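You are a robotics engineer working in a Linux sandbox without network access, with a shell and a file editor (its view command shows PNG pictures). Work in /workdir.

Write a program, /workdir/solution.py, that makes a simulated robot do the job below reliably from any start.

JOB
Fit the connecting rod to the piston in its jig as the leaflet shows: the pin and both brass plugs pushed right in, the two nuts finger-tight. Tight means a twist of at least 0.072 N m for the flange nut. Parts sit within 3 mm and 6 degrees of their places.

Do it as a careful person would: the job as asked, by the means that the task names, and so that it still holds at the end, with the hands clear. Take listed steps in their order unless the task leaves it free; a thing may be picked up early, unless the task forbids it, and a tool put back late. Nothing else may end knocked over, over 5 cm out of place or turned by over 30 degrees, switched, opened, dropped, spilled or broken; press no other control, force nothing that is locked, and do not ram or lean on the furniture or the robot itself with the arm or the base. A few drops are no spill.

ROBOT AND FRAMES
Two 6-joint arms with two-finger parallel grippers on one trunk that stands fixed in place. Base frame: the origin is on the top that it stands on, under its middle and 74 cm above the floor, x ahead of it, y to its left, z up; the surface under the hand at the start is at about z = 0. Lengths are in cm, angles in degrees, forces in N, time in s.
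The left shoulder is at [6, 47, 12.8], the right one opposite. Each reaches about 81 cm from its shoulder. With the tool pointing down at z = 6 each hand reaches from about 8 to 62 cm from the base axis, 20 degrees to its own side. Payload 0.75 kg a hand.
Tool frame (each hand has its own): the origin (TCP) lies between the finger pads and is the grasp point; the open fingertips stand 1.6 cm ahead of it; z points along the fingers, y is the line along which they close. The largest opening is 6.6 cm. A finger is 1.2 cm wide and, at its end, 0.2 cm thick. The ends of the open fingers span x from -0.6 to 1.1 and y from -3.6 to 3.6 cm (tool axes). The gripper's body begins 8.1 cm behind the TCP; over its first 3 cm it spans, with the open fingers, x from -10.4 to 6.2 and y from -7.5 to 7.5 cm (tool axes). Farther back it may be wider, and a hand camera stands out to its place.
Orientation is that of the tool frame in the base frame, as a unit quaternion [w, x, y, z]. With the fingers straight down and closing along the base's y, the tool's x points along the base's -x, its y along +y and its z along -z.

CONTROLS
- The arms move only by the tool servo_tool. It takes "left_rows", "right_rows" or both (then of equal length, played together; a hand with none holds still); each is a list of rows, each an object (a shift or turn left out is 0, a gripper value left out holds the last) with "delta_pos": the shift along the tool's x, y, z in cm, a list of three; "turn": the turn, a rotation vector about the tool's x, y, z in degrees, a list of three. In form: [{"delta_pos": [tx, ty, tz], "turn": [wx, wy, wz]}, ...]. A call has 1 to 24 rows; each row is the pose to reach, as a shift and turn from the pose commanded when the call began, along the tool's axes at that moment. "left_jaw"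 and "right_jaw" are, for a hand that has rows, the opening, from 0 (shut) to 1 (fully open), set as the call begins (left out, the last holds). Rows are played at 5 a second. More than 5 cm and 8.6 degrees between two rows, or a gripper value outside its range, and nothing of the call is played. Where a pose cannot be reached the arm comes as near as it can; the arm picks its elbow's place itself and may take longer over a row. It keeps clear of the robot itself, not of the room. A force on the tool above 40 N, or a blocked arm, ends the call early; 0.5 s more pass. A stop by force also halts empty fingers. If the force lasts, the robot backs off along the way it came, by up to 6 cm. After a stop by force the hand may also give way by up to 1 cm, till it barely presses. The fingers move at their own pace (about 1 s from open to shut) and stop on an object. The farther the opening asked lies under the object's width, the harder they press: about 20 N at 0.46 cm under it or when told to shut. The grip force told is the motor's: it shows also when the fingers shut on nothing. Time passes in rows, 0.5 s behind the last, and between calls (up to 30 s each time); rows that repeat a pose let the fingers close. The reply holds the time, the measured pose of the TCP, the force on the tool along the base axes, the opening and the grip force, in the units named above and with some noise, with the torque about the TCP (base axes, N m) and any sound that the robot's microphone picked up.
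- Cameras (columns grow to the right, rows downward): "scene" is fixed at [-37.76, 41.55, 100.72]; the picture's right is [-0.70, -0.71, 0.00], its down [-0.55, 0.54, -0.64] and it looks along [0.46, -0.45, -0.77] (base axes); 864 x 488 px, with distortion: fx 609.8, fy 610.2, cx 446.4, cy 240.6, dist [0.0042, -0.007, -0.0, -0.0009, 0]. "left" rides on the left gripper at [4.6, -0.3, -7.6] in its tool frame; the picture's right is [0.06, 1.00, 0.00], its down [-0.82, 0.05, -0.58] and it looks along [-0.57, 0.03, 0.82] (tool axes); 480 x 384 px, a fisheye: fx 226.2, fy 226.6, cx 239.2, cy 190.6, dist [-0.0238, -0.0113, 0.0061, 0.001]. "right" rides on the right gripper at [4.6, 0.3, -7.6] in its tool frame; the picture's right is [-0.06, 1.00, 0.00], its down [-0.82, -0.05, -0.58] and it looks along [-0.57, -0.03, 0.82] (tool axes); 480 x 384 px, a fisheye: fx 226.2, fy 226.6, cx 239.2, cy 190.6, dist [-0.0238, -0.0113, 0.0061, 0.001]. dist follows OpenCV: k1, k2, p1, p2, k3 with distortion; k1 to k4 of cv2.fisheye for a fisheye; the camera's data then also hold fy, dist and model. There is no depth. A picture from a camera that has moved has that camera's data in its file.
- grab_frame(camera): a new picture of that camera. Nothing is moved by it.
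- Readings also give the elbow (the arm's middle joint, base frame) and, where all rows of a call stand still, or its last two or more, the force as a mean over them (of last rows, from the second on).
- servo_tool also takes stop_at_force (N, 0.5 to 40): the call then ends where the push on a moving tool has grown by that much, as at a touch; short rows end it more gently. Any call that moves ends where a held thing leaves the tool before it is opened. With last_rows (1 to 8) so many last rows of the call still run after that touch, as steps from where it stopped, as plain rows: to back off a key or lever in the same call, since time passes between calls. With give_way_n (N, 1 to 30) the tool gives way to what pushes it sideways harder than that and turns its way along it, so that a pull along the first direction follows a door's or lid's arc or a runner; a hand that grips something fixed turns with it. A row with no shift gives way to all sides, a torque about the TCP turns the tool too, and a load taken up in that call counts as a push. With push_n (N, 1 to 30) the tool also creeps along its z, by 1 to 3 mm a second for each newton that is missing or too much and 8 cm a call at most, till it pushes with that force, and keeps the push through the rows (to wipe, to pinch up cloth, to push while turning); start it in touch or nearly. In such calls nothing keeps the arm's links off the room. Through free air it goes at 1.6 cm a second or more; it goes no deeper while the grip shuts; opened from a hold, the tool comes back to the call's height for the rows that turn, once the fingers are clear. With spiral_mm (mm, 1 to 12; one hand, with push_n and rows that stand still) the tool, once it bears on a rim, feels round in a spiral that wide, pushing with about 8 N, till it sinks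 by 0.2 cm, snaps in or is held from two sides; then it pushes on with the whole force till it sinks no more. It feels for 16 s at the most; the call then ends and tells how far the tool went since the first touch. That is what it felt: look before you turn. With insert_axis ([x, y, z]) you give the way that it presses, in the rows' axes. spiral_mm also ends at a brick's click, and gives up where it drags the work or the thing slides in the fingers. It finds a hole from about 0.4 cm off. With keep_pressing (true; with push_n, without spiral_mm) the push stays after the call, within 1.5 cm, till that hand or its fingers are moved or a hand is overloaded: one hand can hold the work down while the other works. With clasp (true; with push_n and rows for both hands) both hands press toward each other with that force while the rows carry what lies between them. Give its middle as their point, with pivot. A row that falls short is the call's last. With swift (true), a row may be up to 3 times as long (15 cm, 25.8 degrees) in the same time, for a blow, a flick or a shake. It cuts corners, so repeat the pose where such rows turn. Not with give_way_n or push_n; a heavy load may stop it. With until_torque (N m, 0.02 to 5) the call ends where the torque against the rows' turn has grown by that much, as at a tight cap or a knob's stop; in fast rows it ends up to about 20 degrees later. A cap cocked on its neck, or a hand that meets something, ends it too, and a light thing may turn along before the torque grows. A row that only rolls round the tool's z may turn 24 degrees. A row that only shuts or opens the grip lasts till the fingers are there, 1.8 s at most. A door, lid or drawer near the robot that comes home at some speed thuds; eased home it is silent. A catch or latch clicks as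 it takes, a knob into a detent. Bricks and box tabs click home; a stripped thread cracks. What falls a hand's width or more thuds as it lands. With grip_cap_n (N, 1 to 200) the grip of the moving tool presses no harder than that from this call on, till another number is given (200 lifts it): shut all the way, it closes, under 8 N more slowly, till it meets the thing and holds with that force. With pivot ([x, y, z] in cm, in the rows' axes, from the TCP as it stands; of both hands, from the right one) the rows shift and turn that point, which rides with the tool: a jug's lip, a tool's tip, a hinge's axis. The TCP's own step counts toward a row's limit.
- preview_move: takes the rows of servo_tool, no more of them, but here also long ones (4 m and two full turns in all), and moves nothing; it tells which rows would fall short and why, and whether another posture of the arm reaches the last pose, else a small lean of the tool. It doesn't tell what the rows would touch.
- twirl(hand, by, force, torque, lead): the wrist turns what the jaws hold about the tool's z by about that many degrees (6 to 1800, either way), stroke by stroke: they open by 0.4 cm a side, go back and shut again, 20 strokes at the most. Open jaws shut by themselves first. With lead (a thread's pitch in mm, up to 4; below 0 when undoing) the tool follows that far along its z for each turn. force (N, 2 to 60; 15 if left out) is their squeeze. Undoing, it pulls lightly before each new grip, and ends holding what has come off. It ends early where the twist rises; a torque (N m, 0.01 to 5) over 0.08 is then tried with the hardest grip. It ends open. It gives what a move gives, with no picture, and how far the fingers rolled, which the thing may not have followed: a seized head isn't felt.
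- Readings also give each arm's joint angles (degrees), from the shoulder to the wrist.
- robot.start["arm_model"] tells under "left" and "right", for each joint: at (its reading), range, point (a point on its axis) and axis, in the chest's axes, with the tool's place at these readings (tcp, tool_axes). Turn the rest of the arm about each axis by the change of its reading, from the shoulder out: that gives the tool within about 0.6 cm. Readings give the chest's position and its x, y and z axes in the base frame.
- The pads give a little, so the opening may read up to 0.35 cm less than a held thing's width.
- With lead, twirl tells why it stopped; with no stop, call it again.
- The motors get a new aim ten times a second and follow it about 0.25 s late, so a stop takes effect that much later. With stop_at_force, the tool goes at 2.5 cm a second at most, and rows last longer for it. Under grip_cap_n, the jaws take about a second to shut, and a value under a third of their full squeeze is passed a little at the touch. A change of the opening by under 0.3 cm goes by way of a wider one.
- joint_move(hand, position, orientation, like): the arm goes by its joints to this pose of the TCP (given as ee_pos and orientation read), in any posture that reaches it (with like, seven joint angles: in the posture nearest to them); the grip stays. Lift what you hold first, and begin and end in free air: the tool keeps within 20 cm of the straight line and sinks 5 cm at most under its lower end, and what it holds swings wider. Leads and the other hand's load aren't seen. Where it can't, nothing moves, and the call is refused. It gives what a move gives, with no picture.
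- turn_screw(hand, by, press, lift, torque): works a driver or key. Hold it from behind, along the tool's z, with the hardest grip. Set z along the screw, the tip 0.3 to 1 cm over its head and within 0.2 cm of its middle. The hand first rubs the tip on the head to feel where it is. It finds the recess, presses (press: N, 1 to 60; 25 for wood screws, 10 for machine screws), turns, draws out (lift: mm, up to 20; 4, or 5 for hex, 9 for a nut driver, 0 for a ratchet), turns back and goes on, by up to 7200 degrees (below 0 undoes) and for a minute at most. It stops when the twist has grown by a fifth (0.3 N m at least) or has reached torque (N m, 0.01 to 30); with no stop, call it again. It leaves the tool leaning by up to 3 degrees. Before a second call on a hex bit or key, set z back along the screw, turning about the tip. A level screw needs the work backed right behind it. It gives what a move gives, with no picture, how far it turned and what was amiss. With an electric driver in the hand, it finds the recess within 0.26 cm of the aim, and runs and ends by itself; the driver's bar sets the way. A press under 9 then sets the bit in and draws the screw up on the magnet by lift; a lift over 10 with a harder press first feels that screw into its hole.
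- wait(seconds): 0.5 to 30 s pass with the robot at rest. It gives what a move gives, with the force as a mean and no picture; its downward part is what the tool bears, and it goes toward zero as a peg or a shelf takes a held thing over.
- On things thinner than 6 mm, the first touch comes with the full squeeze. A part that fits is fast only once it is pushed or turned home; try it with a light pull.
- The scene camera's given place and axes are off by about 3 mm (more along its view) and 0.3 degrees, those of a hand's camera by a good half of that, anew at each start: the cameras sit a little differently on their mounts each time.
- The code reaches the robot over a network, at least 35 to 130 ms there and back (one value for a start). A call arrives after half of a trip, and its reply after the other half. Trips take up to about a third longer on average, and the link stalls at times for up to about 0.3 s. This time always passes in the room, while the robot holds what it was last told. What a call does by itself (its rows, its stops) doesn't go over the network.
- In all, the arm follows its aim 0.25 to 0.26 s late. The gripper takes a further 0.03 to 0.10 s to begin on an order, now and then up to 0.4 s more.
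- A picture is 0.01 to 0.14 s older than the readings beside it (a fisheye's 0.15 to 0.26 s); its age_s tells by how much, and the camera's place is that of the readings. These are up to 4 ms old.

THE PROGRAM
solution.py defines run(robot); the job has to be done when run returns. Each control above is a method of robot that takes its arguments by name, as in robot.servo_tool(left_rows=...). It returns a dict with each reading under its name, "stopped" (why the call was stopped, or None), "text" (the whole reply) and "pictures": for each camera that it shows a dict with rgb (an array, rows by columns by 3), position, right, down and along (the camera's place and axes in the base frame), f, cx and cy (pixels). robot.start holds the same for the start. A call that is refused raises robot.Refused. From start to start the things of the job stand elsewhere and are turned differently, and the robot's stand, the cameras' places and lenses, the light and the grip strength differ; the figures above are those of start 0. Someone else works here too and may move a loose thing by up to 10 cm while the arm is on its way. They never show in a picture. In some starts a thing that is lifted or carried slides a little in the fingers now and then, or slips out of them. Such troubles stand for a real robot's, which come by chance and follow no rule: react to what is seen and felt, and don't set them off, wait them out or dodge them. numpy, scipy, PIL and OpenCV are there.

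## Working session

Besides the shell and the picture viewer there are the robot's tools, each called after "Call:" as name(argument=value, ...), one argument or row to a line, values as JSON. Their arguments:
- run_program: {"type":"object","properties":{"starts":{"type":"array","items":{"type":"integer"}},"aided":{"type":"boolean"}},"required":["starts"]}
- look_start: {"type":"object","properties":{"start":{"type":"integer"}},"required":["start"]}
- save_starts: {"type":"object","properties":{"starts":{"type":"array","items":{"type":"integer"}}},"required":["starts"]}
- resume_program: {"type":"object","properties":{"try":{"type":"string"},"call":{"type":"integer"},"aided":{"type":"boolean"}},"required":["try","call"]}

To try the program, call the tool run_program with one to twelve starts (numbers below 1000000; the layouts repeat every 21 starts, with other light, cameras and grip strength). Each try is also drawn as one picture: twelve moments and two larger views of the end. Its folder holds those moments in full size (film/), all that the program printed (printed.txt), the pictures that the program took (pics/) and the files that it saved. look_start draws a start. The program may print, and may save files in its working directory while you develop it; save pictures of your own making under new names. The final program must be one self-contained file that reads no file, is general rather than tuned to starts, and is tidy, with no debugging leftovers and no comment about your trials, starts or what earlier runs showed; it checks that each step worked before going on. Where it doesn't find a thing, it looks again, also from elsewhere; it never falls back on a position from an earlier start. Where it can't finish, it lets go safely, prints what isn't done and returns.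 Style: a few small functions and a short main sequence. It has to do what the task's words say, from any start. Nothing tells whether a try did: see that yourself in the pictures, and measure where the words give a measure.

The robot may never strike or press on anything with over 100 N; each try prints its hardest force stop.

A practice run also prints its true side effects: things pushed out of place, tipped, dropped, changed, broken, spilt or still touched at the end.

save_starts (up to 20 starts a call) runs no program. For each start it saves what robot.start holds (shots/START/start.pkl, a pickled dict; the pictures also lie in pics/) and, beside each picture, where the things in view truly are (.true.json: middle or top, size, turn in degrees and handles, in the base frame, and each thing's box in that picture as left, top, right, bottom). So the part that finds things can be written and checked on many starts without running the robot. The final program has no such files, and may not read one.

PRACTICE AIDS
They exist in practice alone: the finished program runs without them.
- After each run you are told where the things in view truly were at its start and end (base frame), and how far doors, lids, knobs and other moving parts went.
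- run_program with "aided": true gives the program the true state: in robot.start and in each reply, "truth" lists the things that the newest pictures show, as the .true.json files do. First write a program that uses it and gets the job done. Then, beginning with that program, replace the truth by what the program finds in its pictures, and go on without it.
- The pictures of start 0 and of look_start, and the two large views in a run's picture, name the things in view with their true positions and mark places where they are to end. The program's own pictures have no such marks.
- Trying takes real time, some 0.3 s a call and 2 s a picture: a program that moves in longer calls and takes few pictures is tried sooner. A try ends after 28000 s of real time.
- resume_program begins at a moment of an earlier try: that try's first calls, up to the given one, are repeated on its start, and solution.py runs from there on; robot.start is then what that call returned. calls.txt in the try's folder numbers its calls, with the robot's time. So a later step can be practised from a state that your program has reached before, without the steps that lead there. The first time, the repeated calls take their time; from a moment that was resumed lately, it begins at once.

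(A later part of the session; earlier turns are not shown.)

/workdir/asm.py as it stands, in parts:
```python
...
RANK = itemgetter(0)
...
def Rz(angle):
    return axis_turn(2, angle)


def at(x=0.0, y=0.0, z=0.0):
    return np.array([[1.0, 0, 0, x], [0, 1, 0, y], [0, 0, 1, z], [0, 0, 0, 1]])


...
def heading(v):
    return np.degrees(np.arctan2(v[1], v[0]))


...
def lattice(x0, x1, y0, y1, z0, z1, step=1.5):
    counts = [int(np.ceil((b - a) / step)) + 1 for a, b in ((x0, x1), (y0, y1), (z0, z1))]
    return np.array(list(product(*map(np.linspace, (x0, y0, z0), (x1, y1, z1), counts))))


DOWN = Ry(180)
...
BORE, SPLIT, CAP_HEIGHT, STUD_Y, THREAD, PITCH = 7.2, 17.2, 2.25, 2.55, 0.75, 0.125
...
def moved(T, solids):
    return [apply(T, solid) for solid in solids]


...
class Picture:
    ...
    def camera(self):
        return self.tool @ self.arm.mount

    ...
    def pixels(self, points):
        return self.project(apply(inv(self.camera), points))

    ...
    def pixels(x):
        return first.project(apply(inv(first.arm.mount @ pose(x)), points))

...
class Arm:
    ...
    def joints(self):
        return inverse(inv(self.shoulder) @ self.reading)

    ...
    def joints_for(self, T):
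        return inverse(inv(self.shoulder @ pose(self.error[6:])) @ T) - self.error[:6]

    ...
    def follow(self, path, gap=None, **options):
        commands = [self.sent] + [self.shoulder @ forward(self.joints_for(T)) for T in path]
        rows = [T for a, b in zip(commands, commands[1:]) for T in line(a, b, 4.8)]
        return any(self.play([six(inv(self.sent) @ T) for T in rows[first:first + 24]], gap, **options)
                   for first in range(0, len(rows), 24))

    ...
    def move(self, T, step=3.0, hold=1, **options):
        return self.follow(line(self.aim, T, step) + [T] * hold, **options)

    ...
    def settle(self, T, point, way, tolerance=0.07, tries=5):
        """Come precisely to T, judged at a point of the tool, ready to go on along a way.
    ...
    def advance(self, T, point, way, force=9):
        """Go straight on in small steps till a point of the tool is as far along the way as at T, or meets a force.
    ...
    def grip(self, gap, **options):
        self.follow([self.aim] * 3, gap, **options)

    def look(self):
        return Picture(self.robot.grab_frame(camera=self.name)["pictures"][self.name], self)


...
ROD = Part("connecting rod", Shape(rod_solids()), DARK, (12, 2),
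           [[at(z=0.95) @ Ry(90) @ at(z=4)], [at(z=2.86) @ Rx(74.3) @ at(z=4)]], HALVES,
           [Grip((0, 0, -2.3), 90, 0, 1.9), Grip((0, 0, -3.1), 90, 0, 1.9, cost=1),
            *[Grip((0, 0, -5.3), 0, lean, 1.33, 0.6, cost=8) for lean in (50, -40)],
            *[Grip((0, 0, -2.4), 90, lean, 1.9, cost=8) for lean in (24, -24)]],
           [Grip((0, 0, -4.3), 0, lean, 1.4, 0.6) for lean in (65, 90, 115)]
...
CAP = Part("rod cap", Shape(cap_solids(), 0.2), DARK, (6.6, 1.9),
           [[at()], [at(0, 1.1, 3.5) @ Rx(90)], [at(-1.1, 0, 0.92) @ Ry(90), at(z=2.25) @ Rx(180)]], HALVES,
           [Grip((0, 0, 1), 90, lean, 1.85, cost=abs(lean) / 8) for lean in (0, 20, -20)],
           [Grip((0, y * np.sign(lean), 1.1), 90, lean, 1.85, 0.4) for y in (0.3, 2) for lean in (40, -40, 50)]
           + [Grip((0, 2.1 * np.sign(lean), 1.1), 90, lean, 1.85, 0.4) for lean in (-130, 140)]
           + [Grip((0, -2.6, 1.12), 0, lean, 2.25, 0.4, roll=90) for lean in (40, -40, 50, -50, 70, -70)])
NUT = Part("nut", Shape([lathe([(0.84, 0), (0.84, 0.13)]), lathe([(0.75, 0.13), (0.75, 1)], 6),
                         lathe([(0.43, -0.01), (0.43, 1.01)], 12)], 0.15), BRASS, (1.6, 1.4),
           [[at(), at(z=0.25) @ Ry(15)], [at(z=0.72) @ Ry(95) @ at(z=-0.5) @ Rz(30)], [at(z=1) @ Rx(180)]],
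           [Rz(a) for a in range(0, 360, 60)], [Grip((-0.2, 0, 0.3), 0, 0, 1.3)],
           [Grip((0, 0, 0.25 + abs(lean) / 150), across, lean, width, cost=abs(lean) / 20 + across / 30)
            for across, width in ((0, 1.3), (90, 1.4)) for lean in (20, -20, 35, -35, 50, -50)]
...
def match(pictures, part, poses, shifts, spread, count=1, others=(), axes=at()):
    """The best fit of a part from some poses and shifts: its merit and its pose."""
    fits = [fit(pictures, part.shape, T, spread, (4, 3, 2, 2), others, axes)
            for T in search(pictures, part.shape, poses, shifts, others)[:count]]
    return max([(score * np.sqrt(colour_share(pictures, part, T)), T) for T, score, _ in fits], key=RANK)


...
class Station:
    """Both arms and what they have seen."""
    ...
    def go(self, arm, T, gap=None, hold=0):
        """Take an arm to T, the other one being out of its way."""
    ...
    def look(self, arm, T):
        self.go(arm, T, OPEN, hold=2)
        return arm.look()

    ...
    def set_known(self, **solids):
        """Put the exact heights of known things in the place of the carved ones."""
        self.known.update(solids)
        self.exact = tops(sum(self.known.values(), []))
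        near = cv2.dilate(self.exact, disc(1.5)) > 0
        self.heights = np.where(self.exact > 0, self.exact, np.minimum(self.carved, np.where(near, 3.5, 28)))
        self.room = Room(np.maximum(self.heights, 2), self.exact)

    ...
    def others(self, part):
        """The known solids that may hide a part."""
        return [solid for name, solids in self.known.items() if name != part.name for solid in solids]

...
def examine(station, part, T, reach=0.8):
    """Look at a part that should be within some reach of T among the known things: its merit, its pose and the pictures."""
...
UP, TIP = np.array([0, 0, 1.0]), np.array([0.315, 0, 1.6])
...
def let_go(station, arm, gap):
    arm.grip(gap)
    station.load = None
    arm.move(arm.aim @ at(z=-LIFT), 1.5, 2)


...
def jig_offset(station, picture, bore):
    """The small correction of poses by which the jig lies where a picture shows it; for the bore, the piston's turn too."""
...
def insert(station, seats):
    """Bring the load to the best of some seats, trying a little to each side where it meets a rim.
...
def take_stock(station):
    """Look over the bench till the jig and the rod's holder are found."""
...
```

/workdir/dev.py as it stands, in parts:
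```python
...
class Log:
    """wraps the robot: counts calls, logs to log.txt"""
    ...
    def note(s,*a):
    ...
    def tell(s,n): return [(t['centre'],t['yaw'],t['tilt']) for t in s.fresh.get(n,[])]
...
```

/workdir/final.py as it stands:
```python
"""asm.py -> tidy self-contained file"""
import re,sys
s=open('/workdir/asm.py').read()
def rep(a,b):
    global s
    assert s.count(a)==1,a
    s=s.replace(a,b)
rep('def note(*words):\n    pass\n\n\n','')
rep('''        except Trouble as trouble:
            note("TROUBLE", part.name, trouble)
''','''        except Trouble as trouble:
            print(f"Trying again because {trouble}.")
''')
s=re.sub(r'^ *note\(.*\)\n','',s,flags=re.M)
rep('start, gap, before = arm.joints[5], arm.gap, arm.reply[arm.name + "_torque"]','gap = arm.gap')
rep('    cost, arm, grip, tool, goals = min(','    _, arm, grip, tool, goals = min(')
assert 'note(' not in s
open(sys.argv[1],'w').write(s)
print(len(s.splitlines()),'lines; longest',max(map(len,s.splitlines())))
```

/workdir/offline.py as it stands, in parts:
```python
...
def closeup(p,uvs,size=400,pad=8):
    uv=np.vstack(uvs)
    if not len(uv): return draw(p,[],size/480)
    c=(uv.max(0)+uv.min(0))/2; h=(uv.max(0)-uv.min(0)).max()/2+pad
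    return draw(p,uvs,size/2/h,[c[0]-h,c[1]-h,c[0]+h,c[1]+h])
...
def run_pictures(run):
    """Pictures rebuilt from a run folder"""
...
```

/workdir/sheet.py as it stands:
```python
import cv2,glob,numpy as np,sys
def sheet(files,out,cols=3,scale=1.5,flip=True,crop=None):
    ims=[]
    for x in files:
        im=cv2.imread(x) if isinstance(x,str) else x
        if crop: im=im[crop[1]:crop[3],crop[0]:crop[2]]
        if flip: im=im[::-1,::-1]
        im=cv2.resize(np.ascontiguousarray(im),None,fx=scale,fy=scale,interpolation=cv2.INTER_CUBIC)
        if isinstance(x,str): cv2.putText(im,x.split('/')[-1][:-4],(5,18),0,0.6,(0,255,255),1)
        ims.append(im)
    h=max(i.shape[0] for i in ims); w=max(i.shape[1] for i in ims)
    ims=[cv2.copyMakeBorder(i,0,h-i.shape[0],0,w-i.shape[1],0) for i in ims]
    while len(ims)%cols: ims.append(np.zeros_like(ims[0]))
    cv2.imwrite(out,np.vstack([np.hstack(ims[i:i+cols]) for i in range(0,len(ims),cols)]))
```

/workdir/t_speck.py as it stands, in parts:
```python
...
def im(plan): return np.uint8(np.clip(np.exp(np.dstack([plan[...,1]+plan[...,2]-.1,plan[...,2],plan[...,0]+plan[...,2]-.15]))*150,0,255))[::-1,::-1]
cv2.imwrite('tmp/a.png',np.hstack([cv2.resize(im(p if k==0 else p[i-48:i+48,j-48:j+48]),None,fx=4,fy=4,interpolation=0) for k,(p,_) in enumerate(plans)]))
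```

```bash
cd /workdir; python final.py solution.py; python - <<'EOF'
import ast,re
src=open('solution.py').read(); t=ast.parse(src)
loads={n.id for n in ast.walk(t) if isinstance(n,ast.Name) and isinstance(n.ctx,ast.Load)}|{n.attr for n in ast.walk(t) if isinstance(n,ast.Attribute) and isinstance(n.ctx,ast.Load)}
for f in ast.walk(t):
    if isinstance(f,ast.FunctionDef):
        st={n.id for n in ast.walk(f) if isinstance(n,ast.Name) and isinstance(n.ctx,ast.Store)}|{a.arg for a in f.args.args}
        ld={n.id for n in ast.walk(f) if isinstance(n,ast.Name) and isinstance(n.ctx,ast.Load)}
        if st-ld-{'_','self'}: print(f.name,st-ld-{'_','self'})
        if f.name not in loads and not f.name.startswith('__'): print('unused fn',f.name)
for n in t.body:
    for m in ast.walk(n) if isinstance(n,ast.Assign) else []:
        if isinstance(m,ast.Name) and isinstance(m.ctx,ast.Store) and m.id not in loads: print('unused const',m.id)
    if isinstance(n,(ast.Import,ast.ImportFrom)):
        for a in n.names:
            if (a.asname or a.name) not in loads: print('unused import',a.name)
print({n.attr for n in ast.walk(t) if isinstance(n,ast.Attribute) and isinstance(n.ctx,ast.Store)}-loads)
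print([ (i+1,len(l)) for i,l in enumerate(src.split('\n')) if len(l)>132])
EOF
grep -nE "open\(|truth|pickle|start [0-9]|trial" solution.py; sed -n 1,100p solution.py; python -c "import solution"
```

```text
1658 lines; longest 136
unused fn run
set()
[(1382, 136)]
"""Fit a connecting rod to a piston in its jig. Lengths are in cm, angles in degrees."""
from contextlib import suppress
from dataclasses import dataclass
from functools import lru_cache
from itertools import product
from operator import itemgetter

import cv2
import numpy as np
from numpy.linalg import inv, norm
from scipy.optimize import least_squares
from scipy.spatial.transform import Rotation

cv2.setNumThreads(1)
RANK = itemgetter(0)


class Trouble(Exception):
    """A step did not go as planned."""


class Lost(Exception):
    """The job cannot be finished."""


# ---------------------------------------------------------------- poses

def axis_turn(axis, angle):
    c, s = np.cos(np.radians(angle)), np.sin(np.radians(angle))
    j, k = (axis + 1) % 3, (axis + 2) % 3
    T = np.eye(4)
    T[j, j], T[k, k], T[k, j], T[j, k] = c, c, s, -s
    return T


def Rx(angle):
    return axis_turn(0, angle)


def Ry(angle):
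    return axis_turn(1, angle)


def Rz(angle):
    return axis_turn(2, angle)


def at(x=0.0, y=0.0, z=0.0):
    return np.array([[1.0, 0, 0, x], [0, 1, 0, y], [0, 0, 1, z], [0, 0, 0, 1]])


def pose(six):
    """The pose given by a shift and a rotation vector."""
    T = at(*six[:3])
    T[:3, :3] = cv2.Rodrigues(np.radians(np.asarray(six[3:], float)))[0]
    return T


def six(T):
    return np.r_[T[:3, 3], np.degrees(Rotation.from_matrix(T[:3, :3]).as_rotvec())]


def apply(T, points):
    return np.asarray(points, float) @ T[:3, :3].T + T[:3, 3]


def unit(v):
    return v / (norm(v, axis=-1, keepdims=True) + 1e-12)


def heading(v):
    return np.degrees(np.arctan2(v[1], v[0]))


def line(start, end, step=3.0):
    """Poses along the straight way from start to end."""
    d = six(inv(start) @ end)
    count = int(max(norm(d[:3]) / step, norm(d[3:]) / 8.4)) + 1
    return [start @ pose(d * (i + 1) / count) for i in range(count)]


def lattice(x0, x1, y0, y1, z0, z1, step=1.5):
    counts = [int(np.ceil((b - a) / step)) + 1 for a, b in ((x0, x1), (y0, y1), (z0, z1))]
    return np.array(list(product(*map(np.linspace, (x0, y0, z0), (x1, y1, z1), counts))))


DOWN = Ry(180)


# ---------------------------------------------------------------- shapes of the things

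BORE, SPLIT, CAP_HEIGHT, STUD_Y, THREAD, PITCH = 7.2, 17.2, 2.25, 2.55, 0.75, 0.125


def loft(loops, ends=True):
    """Triangles through closed loops, counter-clockwise about the way they advance."""
    loops = np.asarray(loops, float)
    k, m, _ = loops.shape
    corners = np.vstack([loops.reshape(-1, 3), loops[0].mean(0), loops[-1].mean(0)])
    faces = []
```

Call:
run_program(
  starts=[200,201,202,203,204,205,206,207,208,209],
  aided=false,
)

```text
start 200: the program ran to its end; ended at 1619 s after 825 calls; force stops 0; side effects: none; picture: runs/044_start200/film.png
truly, at the start (base frame, cm): connecting rod middle [4.4, -18.3, 9.0], turned 79.0 degrees; gudgeon pin middle [34.0, -24.8, 1.2], turned 0.0 degrees; pin plug middle [23.0, -24.4, 0.7], turned -140.0 degrees; pin plug middle [20.9, -38.1, 0.7], turned -24.0 degrees; rod shell middle [13.7, 8.4, 0.8], turned 104.0 degrees; setting mandrel middle [7.0, 10.7, 1.7], turned 118.0 degrees; rod cap middle [32.6, 12.3, 1.1], turned -24.0 degrees; flange nut middle [25.5, 4.8, 0.5], turned -15.0 degrees; flange nut middle [36.1, 26.2, 0.5], turned 150.0 degrees; piston middle [19.0, -5.0, 7.1], turned 90.0 degrees; pin holder middle [30.6, -28.2, 1.1], turned 92.0 degrees; nut holder middle [26.0, 24.0, 0.9], turned 90.0 degrees; mandrel holder middle [14.0, 19.0, 1.1], turned 90.0 degrees; rod holder middle [4.4, -18.3, 6.1], turned 79.0 degrees
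truly, at the end (base frame, cm): connecting rod middle [19.0, -5.0, 13.3], turned 90.0 degrees; pin plug middle [19.0, -3.1, 7.2], turned 90.0 degrees; pin plug middle [19.0, -6.7, 7.2], turned -90.0 degrees; setting mandrel middle [19.0, -5.0, 17.2], turned -90.0 degrees; rod cap middle [19.0, -5.0, 18.3], turned 90.0 degrees; flange nut middle [16.4, -5.0, 19.9], turned 132.0 degrees; flange nut middle [21.5, -5.0, 19.9], turned -45.0 degrees; pin holder middle [30.6, -28.2, 1.1], turned 92.0 degrees; nut holder middle [26.0, 24.0, 0.9], turned 90.0 degrees; mandrel holder middle [14.0, 19.0, 1.1], turned 90.0 degrees

start 201: the program ran to its end; ended at 1906 s after 920 calls; force stops 0; side effects: none; picture: runs/044_start201/film.png
truly, at the start (base frame, cm): connecting rod middle [33.9, 17.9, 9.0], turned -59.0 degrees; gudgeon pin middle [13.4, 15.0, 1.2], turned -144.0 degrees; pin plug middle [22.1, 10.5, 1.0], turned -106.0 degrees; pin plug middle [12.8, 32.5, 0.7], turned 114.0 degrees; rod shell middle [25.3, -21.4, 1.1], turned -41.0 degrees; setting mandrel middle [14.1, -9.6, 1.7], turned 163.0 degrees; rod cap middle [8.7, -17.0, 1.1], turned 45.0 degrees; flange nut middle [22.8, -12.0, 0.5], turned -174.0 degrees; flange nut middle [9.5, -29.6, 1.7], turned -12.0 degrees; leaflet middle [49.6, -22.4, 13.3], turned -107.0 degrees; mandrel holder middle [21.7, -23.9, 1.1], turned -91.0 degrees; blue bench bin middle [59.0, 47.0, 3.8], turned -87.0 degrees; nut holder middle [7.8, -28.3, 0.9], turned -110.0 degrees; piston middle [16.0, 0.0, 7.1], turned -90.0 degrees; rod holder middle [33.9, 17.9, 6.1], turned -59.0 degrees
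truly, at the end (base frame, cm): connecting rod middle [16.0, 0.0, 13.3], turned -91.0 degrees; pin plug middle [16.0, 1.7, 7.2], turned 90.0 degrees; pin plug middle [16.0, -1.8, 7.2], turned -90.0 degrees; setting mandrel middle [16.0, 0.0, 17.2], turned -91.0 degrees; rod cap middle [16.0, 0.0, 18.3], turned -90.0 degrees; flange nut middle [13.5, 0.0, 19.9], turned 62.0 degrees; flange nut middle [18.6, 0.0, 19.9], turned 103.0 degrees; mandrel holder middle [21.7, -23.9, 1.1], turned -91.0 degrees; nut holder middle [7.8, -28.3, 0.9], turned -110.0 degrees; leaflet middle [49.6, -22.4, 13.3], turned -107.0 degrees; rod holder middle [33.5, 18.3, 6.1], turned -59.0 degrees; pin holder middle [15.4, 19.3, 1.1], turned -60.0 degrees; blue bench bin middle [59.0, 47.0, 3.8], turned -87.0 degrees
Trying again because the right arm was stopped: stopped in row 17 (right hand): the held thing left the tool; the commanded pose is now the measured one.

start 202: the program ran to its end; ended at 1914 s after 991 calls; force stops 0; side effects: none; picture: runs/044_start202/film.png
truly, at the start (base frame, cm): connecting rod middle [21.8, 18.3, 9.0], turned -88.0 degrees; gudgeon pin middle [13.4, 29.0, 0.8], turned -104.0 degrees; pin plug middle [7.7, 13.3, 0.7], turned 97.0 degrees; pin plug middle [3.4, 34.5, 0.7], turned 129.0 degrees; rod shell middle [2.7, -32.1, 0.8], turned 68.0 degrees; setting mandrel middle [15.9, -30.0, 1.7], turned 21.0 degrees; rod cap middle [12.1, -16.6, 1.1], turned -42.0 degrees; flange nut middle [-1.0, -27.1, 0.5], turned 152.0 degrees; flange nut middle [14.9, -25.6, 0.5], turned -89.0 degrees; leaflet middle [39.3, -20.7, 13.3], turned -87.0 degrees; blue bench bin middle [59.0, 47.0, 3.8], turned -87.0 degrees;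 rod holder middle [21.8, 18.3, 6.1], turned -88.0 degrees; mandrel holder middle [21.0, -24.0, 1.1], turned -90.0 degrees; pin holder middle [8.0, 26.0, 1.1], turned -90.0 degrees; nut holder middle [9.0, -29.0, 0.9], turned -90.0 degrees
truly, at the end (base frame, cm): connecting rod middle [16.0, 0.0, 13.3], turned 90.0 degrees; pin plug middle [16.0, 1.9, 7.2], turned 90.0 degrees; pin plug middle [16.0, -1.7, 7.2], turned -90.0 degrees; setting mandrel middle [16.0, 0.0, 17.2], turned 90.0 degrees; rod cap middle [16.0, 0.0, 18.3], turned 90.0 degrees; flange nut middle [13.4, 0.0, 19.9], turned -13.0 degrees; flange nut middle [18.5, 0.0, 19.9], turned 71.0 degrees; leaflet middle [39.3, -20.7, 13.3], turned -87.0 degrees; mandrel holder middle [21.0, -24.0, 1.1], turned -90.0 degrees; nut holder middle [9.0, -29.0, 0.9], turned -90.0 degrees; rod holder middle [21.7, 18.8, 6.1], turned -88.0 degrees; pin holder middle [8.0, 26.0, 1.1], turned -90.0 degrees; blue bench bin middle [59.0, 47.0, 3.8], turned -87.0 degrees
Trying again because the plug was not gripped well.
Trying again because the rod shell does not go in.

start 203: the program ran to its end; ended at 1984 s after 969 calls; force stops 0; side effects: none; picture: runs/044_start203/film.png
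truly, at the start (base frame, cm): connecting rod middle [32.5, 9.9, 9.0], turned -92.0 degrees; gudgeon pin middle [23.6, 18.5, 0.8], turned -82.0 degrees; pin plug middle [9.8, 11.0, 0.7], turned 137.0 degrees; pin plug middle [0.0, 32.7, 0.7], turned -145.0 degrees; rod shell middle [15.8, -31.6, 0.8], turned -170.0 degrees; setting mandrel middle [31.0, 1.2, 1.7], turned -177.0 degrees; rod cap middle [11.7, -13.0, 1.1], turned 146.0 degrees; flange nut middle [-3.0, -13.0, 0.5], turned -120.0 degrees; flange nut middle [14.9, -27.3, 0.5], turned 144.0 degrees; leaflet middle [40.8, -30.4, 13.3], turned -82.0 degrees; mandrel holder middle [21.0, -24.0, 1.1], turned -90.0 degrees; nut holder middle [10.3, -23.3, 0.9], turned -111.0 degrees; blue bench bin middle [59.0, 47.0, 3.8], turned -87.0 degrees; piston middle [16.0, 0.0, 7.1], turned -90.0 degrees; pin holder middle [20.1, 18.5, 1.1], turned -76.0 degrees
truly, at the end (base frame, cm): connecting rod middle [16.0, 0.0, 13.3], turned -90.0 degrees; pin plug middle [16.0, 1.7, 7.2], turned 90.0 degrees; pin plug middle [16.0, -1.8, 7.2], turned -90.0 degrees; setting mandrel middle [16.0, 0.0, 17.2], turned -90.0 degrees; rod cap middle [16.0, 0.0, 18.3], turned 90.0 degrees; flange nut middle [13.4, 0.0, 19.9], turned -170.0 degrees; flange nut middle [18.5, 0.0, 19.9], turned -77.0 degrees; leaflet middle [40.8, -30.4, 13.3], turned -82.0 degrees; mandrel holder middle [21.0, -24.0, 1.1], turned -90.0 degrees; pin holder middle [19.9, 18.6, 1.1], turned -76.0 degrees; nut holder middle [10.3, -23.3, 0.9], turned -111.0 degrees; blue bench bin middle [59.0, 47.0, 3.8], turned -87.0 degrees
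Trying again because the pin was not gripped well.
Trying again because the right arm was stopped: stopped in row 3 (right hand): the held thing left the tool; the commanded pose is now the measured one.
Trying again because the nut was not gripped well.

start 204: the program ran to its end; ended at 1360 s after 707 calls; force stops 0; side effects: none; picture: runs/044_start204/film.png
truly, at the start (base frame, cm): connecting rod middle [0.8, -10.9, 9.0], turned 96.0 degrees; gudgeon pin middle [27.6, -23.2, 0.8], turned -168.0 degrees; pin plug middle [18.2, -16.2, 0.7], turned 5.0 degrees; pin plug middle [17.0, -33.0, 0.7], turned -176.0 degrees; rod shell middle [22.3, 39.0, 0.8], turned 96.0 degrees; setting mandrel middle [29.5, 18.7, 1.7], turned 122.0 degrees; rod cap middle [0.7, 12.0, 1.1], turned 46.0 degrees; flange nut middle [20.3, 15.3, 0.5], turned 86.0 degrees; flange nut middle [14.8, 32.3, 0.5], turned -4.0 degrees; nut holder middle [21.0, 29.0, 0.9], turned 90.0 degrees; pin holder middle [31.9, -21.2, 1.1], turned 106.0 degrees; mandrel holder middle [9.0, 24.0, 1.1], turned 90.0 degrees
truly, at the end (base frame, cm): connecting rod middle [14.0, 0.0, 13.3], turned -90.0 degrees; pin plug middle [14.0, -1.8, 7.2], turned -90.0 degrees; pin plug middle [14.0, 1.7, 7.2], turned 91.0 degrees; setting mandrel middle [14.0, 0.0, 17.2], turned 90.0 degrees; rod cap middle [14.0, 0.0, 18.3], turned -89.0 degrees; flange nut middle [11.5, 0.0, 19.9], turned -75.0 degrees; flange nut middle [16.6, 0.0, 19.9], turned 49.0 degrees; nut holder middle [21.0, 29.0, 0.9], turned 90.0 degrees; pin holder middle [31.9, -21.2, 1.1], turned 106.0 degrees; mandrel holder middle [9.0, 24.0, 1.1], turned 90.0 degrees
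Trying again because the left arm was stopped: stopped in row 16 (left hand): the held thing left the tool; the commanded pose is now the measured one.

start 205: the program ran to its end; ended at 2725 s after 1183 calls; force stops 0; side effects: none; picture: runs/044_start205/film.png
truly, at the start (base frame, cm): connecting rod middle [1.8, -22.3, 9.0], turned 125.0 degrees; gudgeon pin middle [25.5, -33.6, 0.8], turned 62.0 degrees; pin plug middle [32.4, -34.3, 0.7], turned -139.0 degrees; pin plug middle [26.9, -52.7, 0.7], turned 99.0 degrees; rod shell middle [11.0, -5.1, 1.8], turned 125.0 degrees; setting mandrel middle [24.8, 29.4, 1.7], turned -100.0 degrees; rod cap middle [0.8, -9.7, 1.1], turned -34.0 degrees; flange nut middle [26.8, 7.1, 0.5], turned 94.0 degrees; flange nut middle [28.4, 18.9, 0.5], turned 175.0 degrees; pin holder middle [16.6, -27.8, 1.1], turned 108.0 degrees; piston middle [14.0, -10.0, 7.1], turned 90.0 degrees; rod holder middle [1.8, -22.3, 6.1], turned 125.0 degrees; nut holder middle [21.0, 19.0, 0.9], turned 90.0 degrees
truly, at the end (base frame, cm): connecting rod middle [14.0, -10.0, 13.3], turned -90.0 degrees; pin plug middle [14.0, -11.6, 7.2], turned -90.0 degrees; pin plug middle [14.0, -8.1, 7.2], turned 90.0 degrees; setting mandrel middle [14.0, -10.0, 17.2], turned -90.0 degrees; rod cap middle [14.0, -10.0, 18.3], turned 89.0 degrees; flange nut middle [11.4, -10.0, 19.9], turned -14.0 degrees; flange nut middle [16.5, -10.0, 19.9], turned 16.0 degrees; pin holder middle [16.6, -27.6, 1.1], turned 108.0 degrees; nut holder middle [21.0, 19.0, 0.9], turned 90.0 degrees
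Trying again because the right arm was stopped: stopped in row 6 (right hand): the held thing left the tool; the commanded pose is now the measured one.
Trying again because the right arm was stopped: stopped in row 1 (right hand): the held thing left the tool; the commanded pose is now the measured one.
Trying again because the plug was not gripped well.
Trying again because the plug was not gripped well.
Trying again because the plug was not gripped well.
Trying again because the right arm was stopped: stopped in row 14 (right hand): the held thing left the tool; the commanded pose is now the measured one.
Trying again because the plug was not gripped well.
Trying again because the right arm was stopped: stopped in row 9 (right hand): the held thing left the tool; the commanded pose is now the measured one.
Trying again because the right arm was stopped: stopped in row 8 (right hand): the held thing left the tool; the commanded pose is now the measured one.
Trying again because the rod shell was not gripped well.
Trying again because the rod shell was not gripped well.
Trying again because the rod shell has slipped out.
Trying again because the nut is no longer there.

start 206: the program ran to its end; ended at 1531 s after 760 calls; force stops 0; side effects: none; picture: runs/044_start206/film.png
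truly, at the start (base frame, cm): connecting rod middle [18.0, 17.0, 9.0], turned -90.0 degrees; gudgeon pin middle [2.8, 28.3, 0.8], turned 94.0 degrees; pin plug middle [5.4, 12.1, 0.7], turned -27.0 degrees; pin plug middle [-2.8, 33.4, 0.7], turned -11.0 degrees; rod shell middle [29.2, -11.6, 0.8], turned -142.0 degrees; setting mandrel middle [17.7, -38.3, 1.7], turned -170.0 degrees; rod cap middle [1.2, -16.4, 1.1], turned -54.0 degrees; flange nut middle [-0.6, -34.7, 0.5], turned -92.0 degrees; flange nut middle [3.1, -31.3, 0.5], turned -108.0 degrees; mandrel holder middle [21.0, -24.0, 1.1], turned -90.0 degrees; nut holder middle [9.0, -29.0, 0.9], turned -90.0 degrees; leaflet middle [53.2, -15.3, 13.3], turned -105.0 degrees; blue bench bin middle [59.0, 47.0, 3.8], turned -87.0 degrees; rod holder middle [18.0, 17.0, 6.1], turned -90.0 degrees; pin holder middle [8.0, 26.0, 1.1], turned -90.0 degrees
truly, at the end (base frame, cm): connecting rod middle [16.0, 0.0, 13.3], turned -90.0 degrees; pin plug middle [16.0, -1.8, 7.2], turned -91.0 degrees; pin plug middle [16.0, 1.8, 7.2], turned 89.0 degrees; setting mandrel middle [16.0, 0.0, 17.2], turned 90.0 degrees; rod cap middle [16.0, -0.1, 18.3], turned 90.0 degrees; flange nut middle [13.4, 0.0, 19.9], turned 162.0 degrees; flange nut middle [18.5, 0.0, 19.9], turned 132.0 degrees; mandrel holder middle [21.0, -24.0, 1.1], turned -90.0 degrees; nut holder middle [9.0, -29.0, 0.9], turned -90.0 degrees; pin holder middle [8.0, 26.0, 1.1], turned -90.0 degrees; rod holder middle [17.9, 17.4, 6.1], turned -90.0 degrees; blue bench bin middle [59.0, 47.0, 3.8], turned -87.0 degrees

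start 207: the program ran to its end; ended at 1823 s after 839 calls; force stops 0; side effects: none; picture: runs/044_start207/film.png
truly, at the start (base frame, cm): connecting rod middle [2.5, -21.4, 9.0], turned 67.0 degrees; gudgeon pin middle [28.7, -37.4, 0.8], turned -138.0 degrees; pin plug middle [20.2, -20.9, 0.7], turned -92.0 degrees; pin plug middle [26.1, -46.6, 0.7], turned 14.0 degrees; rod shell middle [16.4, -20.1, 0.8], turned 2.0 degrees; setting mandrel middle [11.8, 24.4, 1.7], turned 180.0 degrees; rod cap middle [31.9, 17.6, 1.1], turned -130.0 degrees; flange nut middle [21.6, 10.4, 0.5], turned -45.0 degrees; flange nut middle [23.1, 7.0, 0.5], turned -96.0 degrees; pin holder middle [22.0, -36.0, 1.1], turned 90.0 degrees; nut holder middle [21.0, 19.0, 0.9], turned 90.0 degrees; piston middle [14.0, -10.0, 7.1], turned 90.0 degrees
truly, at the end (base frame, cm): connecting rod middle [14.0, -10.0, 13.3], turned -90.0 degrees; pin plug middle [14.0, -8.2, 7.2], turned 90.0 degrees; pin plug middle [14.0, -11.7, 7.2], turned -90.0 degrees; setting mandrel middle [14.0, -10.0, 17.2], turned -90.0 degrees; rod cap middle [14.0, -10.0, 18.3], turned 90.0 degrees; flange nut middle [11.5, -10.0, 19.9], turned 169.0 degrees; flange nut middle [16.6, -10.0, 19.9], turned 132.0 degrees; pin holder middle [22.0, -36.0, 1.1], turned 90.0 degrees; nut holder middle [21.0, 19.0, 0.9], turned 90.0 degrees
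Trying again because the pin was not gripped well.
Trying again because the right arm was stopped: stopped in row 10 (right hand): the held thing left the tool; the commanded pose is now the measured one.
Trying again because the plug was not gripped well.

start 208: the program ran to its end; ended at 1814 s after 894 calls; force stops 0; side effects: none; picture: runs/044_start208/film.png
truly, at the start (base frame, cm): connecting rod middle [29.8, 20.1, 9.0], turned -59.0 degrees; gudgeon pin middle [7.9, 19.1, 0.8], turned 93.0 degrees; pin plug middle [3.3, 11.7, 0.7], turned 79.0 degrees; pin plug middle [4.2, 35.4, 0.7], turned 74.0 degrees; rod shell middle [3.8, -13.7, 0.8], turned 121.0 degrees; setting mandrel middle [29.2, -13.1, 1.7], turned 67.0 degrees; rod cap middle [33.1, -27.3, 1.1], turned 49.0 degrees; flange nut middle [1.1, -27.3, 0.5], turned -161.0 degrees; flange nut middle [12.4, -23.9, 1.7], turned 173.0 degrees; mandrel holder middle [21.0, -24.0, 1.1], turned -90.0 degrees; blue bench bin middle [59.0, 47.0, 3.8], turned -87.0 degrees; leaflet middle [54.7, -13.5, 13.3], turned -108.0 degrees; nut holder middle [11.6, -20.9, 0.9], turned -118.0 degrees; rod holder middle [29.8, 20.1, 6.1], turned -59.0 degrees; piston middle [16.0, 0.0, 7.1], turned -90.0 degrees
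truly, at the end (base frame, cm): connecting rod middle [16.0, 0.0, 13.3], turned 90.0 degrees; pin plug middle [16.0, 1.8, 7.2], turned 90.0 degrees; pin plug middle [16.0, -1.8, 7.2], turned -90.0 degrees; setting mandrel middle [16.0, 0.0, 17.2], turned 90.0 degrees; rod cap middle [16.0, 0.0, 18.3], turned 90.0 degrees; flange nut middle [18.5, 0.0, 19.9], turned 135.0 degrees; flange nut middle [13.4, 0.0, 19.9], turned 169.0 degrees; rod holder middle [29.6, 20.4, 6.1], turned -59.0 degrees; mandrel holder middle [21.0, -24.0, 1.1], turned -90.0 degrees; nut holder middle [11.6, -20.9, 0.9], turned -118.0 degrees; blue bench bin middle [59.0, 47.0, 3.8], turned -87.0 degrees; pin holder middle [11.7, 18.7, 1.1], turned -87.0 degrees
Trying again because the left arm was stopped: out of reach.
Trying again because the left arm was stopped: out of reach.
Trying again because the left arm was stopped: out of reach.
Trying again because the plug was not gripped well.

start 209: the program ran to its end; ended at 1627 s after 823 calls; force stops 0; side effects: none; picture: runs/044_start209/film.png
truly, at the start (base frame, cm): connecting rod middle [32.1, 11.0, 9.0], turned -90.0 degrees; gudgeon pin middle [0.1, 23.0, 0.8], turned 173.0 degrees; pin plug middle [4.1, 13.8, 0.7], turned 72.0 degrees; pin plug middle [-0.8, 30.8, 0.7], turned -110.0 degrees; rod shell middle [26.9, -3.1, 0.8], turned -13.0 degrees; setting mandrel middle [25.5, -14.7, 1.7], turned -95.0 degrees; rod cap middle [18.9, 14.3, 1.1], turned 102.0 degrees; flange nut middle [-4.4, -23.9, 0.5], turned 52.0 degrees; flange nut middle [0.6, -23.4, 0.5], turned -57.0 degrees; piston middle [16.0, 0.0, 7.1], turned -90.0 degrees; rod holder middle [32.1, 11.0, 6.1], turned -90.0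 degrees; leaflet middle [44.8, -26.1, 13.3], turned -79.0 degrees; mandrel holder middle [21.0, -24.0, 1.1], turned -90.0 degrees; pin holder middle [8.0, 26.0, 1.1], turned -90.0 degrees; nut holder middle [9.0, -29.0, 0.9], turned -90.0 degrees
truly, at the end (base frame, cm): connecting rod middle [16.0, 0.0, 13.3], turned -90.0 degrees; pin plug middle [16.0, 1.8, 7.2], turned 90.0 degrees; pin plug middle [16.0, -1.8, 7.2], turned -90.0 degrees; setting mandrel middle [16.0, 0.0, 17.2], turned 90.0 degrees; rod cap middle [16.0, 0.0, 18.3], turned 90.0 degrees; flange nut middle [13.4, 0.0, 19.9], turned 76.0 degrees; flange nut middle [18.5, 0.0, 19.9], turned 134.0 degrees; leaflet middle [44.8, -26.1, 13.3], turned -79.0 degrees; mandrel holder middle [21.0, -24.0, 1.1], turned -90.0 degrees; nut holder middle [9.0, -29.0, 0.9], turned -90.0 degrees; pin holder middle [8.0, 26.0, 1.1], turned -90.0 degrees; blue bench bin middle [59.0, 47.0, 3.8], turned -87.0 degrees
```

```bash
cd /workdir; cmp solution.py runs/044_start200/solution.py && cp solution.py tmp/final_044.py && echo same; ls runs/044_start200 runs/044_start200/film; for s in 200 201 202 203 204 205 206 207 208 209; do echo "$s: $(grep -c . runs/044_start$s/printed.txt) lines, stopped: $(grep -c '^Stopped' runs/044_start$s/printed.txt), slips: $(grep -cE 'left the tool|slipped' runs/044_start$s/printed.txt)"; done; grep -h tightened runs/040_*/log.txt | cut -c1-150
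```

```text
same
runs/044_start200:
calls.txt
film
film.png
pics
printed.txt
solution.py

runs/044_start200/film:
00_0s.png
01_50s.png
02_103s.png
03_166s.png
04_241s.png
05_378s.png
06_539s.png
07_793s.png
08_935s.png
09_1155s.png
10_1352s.png
11_1619s.png
200: 0 lines, stopped: 0, slips: 0
201: 1 lines, stopped: 0, slips: 1
202: 2 lines, stopped: 0, slips: 0
203: 3 lines, stopped: 0, slips: 1
204: 1 lines, stopped: 0, slips: 1
205: 13 lines, stopped: 0, slips: 6
206: 0 lines, stopped: 0, slips: 0
207: 3 lines, stopped: 0, slips: 1
208: 4 lines, stopped: 0, slips: 0
209: 0 lines, stopped: 0, slips: 0
[720 1471s] tightened True 2.9 1.24 1.23 [0.04, 0.06, 0.04] [0.13, -0.05, 0.04]
[866 1766s] tightened True 3.62 1.21 1.2 [0.02, 0.1, 0.04] [0.05, -0.08, -0.04]
[609 1250s] tightened True 2.59 1.18 1.17 [0.01, -0.05, -0.01] [0.02, -0.01, -0.09]
[737 1502s] tightened True 6.55 1.25 1.22 [0.04, -0.03, -0.11] [0.03, -0.03, -0.07]
[663 1420s] tightened True 5.46 1.2 1.2 [0.0, 0.03, -0.09] [-0.07, -0.03, -0.06]
[798 1672s] tightened True 7.0 1.23 1.21 [-0.05, -0.06, -0.07] [0.11, 0.01, -0.13]
[734 1501s] tightened True 4.56 1.19 1.2 [-0.05, 0.05, 0.03] [-0.04, -0.09, -0.09]
[842 1710s] tightened True 3.14 1.21 1.2 [-0.01, 0.0, -0.02] [-0.07, 0.14, -0.08]
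[580 1171s] tightened True 3.61 1.21 1.21 [0.1, -0.03, -0.1] [-0.12, 0.05, -0.01]
[719 1375s] tightened True 4.65 1.21 1.21 [0.0, -0.02, -0.07] [0.09, 0.02, -0.1]
[858 1652s] tightened True 7.05 1.23 1.2 [-0.05, 0.05, -0.11] [-0.14, 0.04, -0.03]
[643 1301s] tightened True 2.19 1.2 1.2 [-0.02, 0.06, -0.03] [0.0, -0.04, -0.13]
[751 1505s] tightened True 2.43 1.21 1.2 [-0.01, 0.09, -0.01] [0.01, -0.03, -0.04]
[958 1873s] tightened True 6.46 1.21 1.22 [0.03, 0.04, 0.05] [-0.1, 0.0, -0.04]
[1061 2081s] tightened True 5.1 1.26 1.21 [-0.05, -0.05, -0.06] [0.02, -0.12, -0.08]
```

View /workdir/runs/044_start209/film.png

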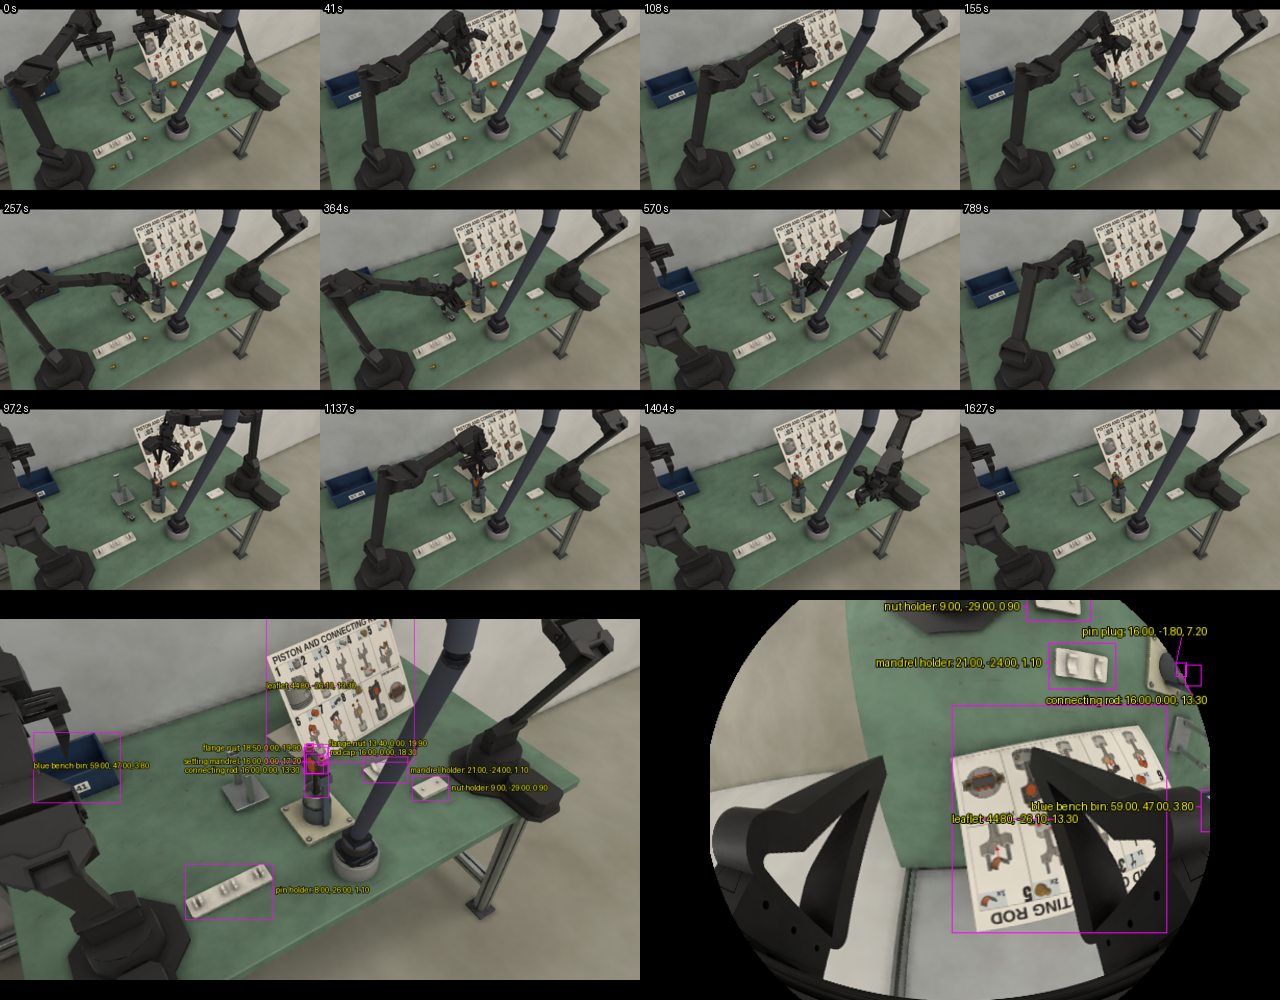

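```bash
cd /workdir; cat > t_end.py <<'EOF'
from offline import *
ims=[]
J={200:(19,-5),204:(14,0),205:(14,-10),207:(14,-10)}
for s in range(200,210):
    arms,pics=run_pictures(f'044_start{s}'); c=np.array([*J.get(s,(16,0)),18.5])
    p=min(pics[-12:][::-1],key=lambda p:norm(p.pixels(c)-p.centre)+2*(len(pics)-pics.index(p)))
    im=cv2.resize(closeup(p,[p.pixels(c+lattice(-3.6,3.6,-3.6,3.6,-1,1,8))],300,6),(300,300)); cv2.putText(im,str(s),(5,20),0,.7,(0,255,255),2); ims.append(im)
cv2.imwrite('tmp/a.png',np.vstack([np.hstack(ims[:5]),np.hstack(ims[5:])]))
EOF
python t_end.py; tail -2 runs/044_start209/calls.txt runs/044_start205/calls.txt
cat > solution.py <<'EOF'
import sys; sys.path.insert(0,'/workdir')
from dev import *
def run(robot):
    log=Log(robot); st=Station(log); log.station=st
    try:
        st.unfitted=[]; take_stock(st); st.set_known(**{ROD.name: moved(st.jig@at(z=SPLIT),ROD.shape.solids), CAP.name: moved(st.jig@at(z=SPLIT),CAP.shape.solids)})
        for y in (STUD_Y,-STUD_Y):
            place=st.jig@at(0,y,SPLIT+CAP_HEIGHT)
            merit,T,_=max([examine(st,NUT,place)],key=RANK); pics=_
            merit,T=match(pics,NUT,[at(*T[:3,3])@Rz(a) for a in range(0,60,6)],lattice(*[-.2,.2]*3,.1),[.2]*3+[.5,.5,8],3,st.others(NUT))
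            arm=st.busy; foot=np.r_[T[:2,3],place[2,3]]
            tool=min([at(*(foot+.42*UP))@Rz(heading(T[:,0])+a)@DOWN@at(*-TIP) for a in range(0,360,60)],key=lambda t:abs(arm.joints_for(t)[5]))
            st.go(arm,at(z=4)@tool,2.4); off=jig_offset(st,arm.look(),False); arm.move(at(z=2)@tool)
            def steps(tag,angles):
                start=arm.aim
                for a in angles:
                    arm.follow([start@at(*TIP)@Rz(a)@at(*-TIP)]*4); r=arm.reply
                    log.fresh={}; log.grab_frame(camera=arm.name)
                    n=[t for t in log.tell('flange nut') if norm(np.array(t[0][:2])-foot[:2])<1.5]
                    log.note('M',tag,a,'roll',arm.joints[5],'gap',arm.gap,'T',r[arm.name+'_torque'],'F',r[arm.name+'_force'],n)
            steps('free',(0,2,4,6,8,10,12)); arm.move(at(z=2)@tool)
            arm.settle(at(z=1)@tool,TIP,-UP,.1,3); arm.advance(tool,TIP,-UP); arm.grip(0)
            steps('held',(0,1,2,3,4,5,6,7,8,9,10,12,14,16,18,20,23))
            let_go(st,arm,2.6)
        log.note('END')
    except BaseException: log.note('CRASH',traceback.format_exc()); raise
EOF
```

```text
tail: option used in invalid context -- 2
```

View /workdir/tmp/a.png

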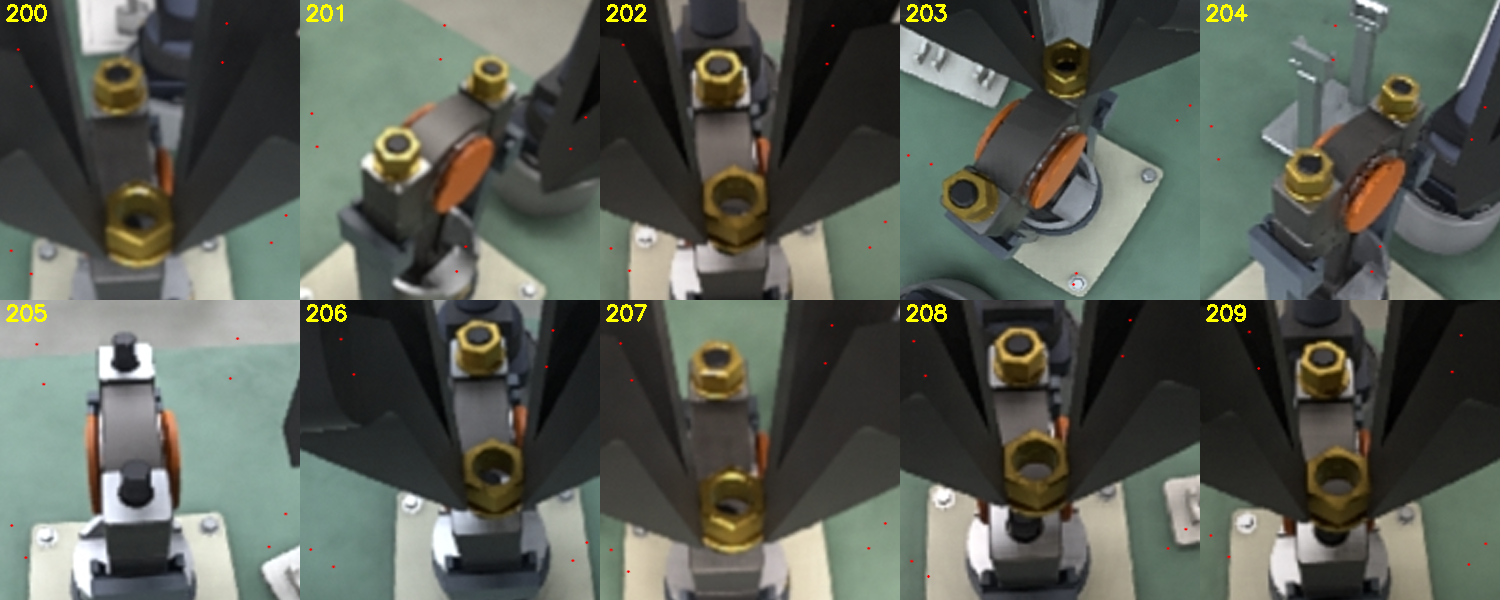

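```bash
cd /workdir; cat > t_end.py <<'EOF'
from offline import *
ims=[]
J={200:(19,-5),204:(14,0),205:(14,-10),207:(14,-10)}
for s in range(200,210):
    arms,pics=run_pictures(f'044_start{s}'); pics.sort(key=lambda p:int(p.file.split('/')[-1].split('_')[0])); c=np.array([*J.get(s,(16,0)),18.5])
    high=[p for p in pics if p.camera[2,3]>28 and norm(p.pixels(c)-p.centre)<110]; p=high[-1]
    im=cv2.resize(closeup(p,[p.pixels(c+lattice(-3.6,3.6,-3.6,3.6,-1,1,8))],300,6),(300,300)); cv2.putText(im,f'{s} -{len(pics)-pics.index(p)}',(5,20),0,.7,(0,255,255),2); ims.append(im)
cv2.imwrite('tmp/a.png',np.vstack([np.hstack(ims[:5]),np.hstack(ims[5:])]))
EOF
python t_end.py; for s in 209 205 204; do tail -n 2 runs/044_start$s/calls.txt; done
```

```text
822 1622.9 s grab_frame
823 1627.2 s servo_tool
1182 2720.2 s grab_frame
1183 2725.0 s servo_tool
706 1355.3 s grab_frame
707 1360.1 s servo_tool
```

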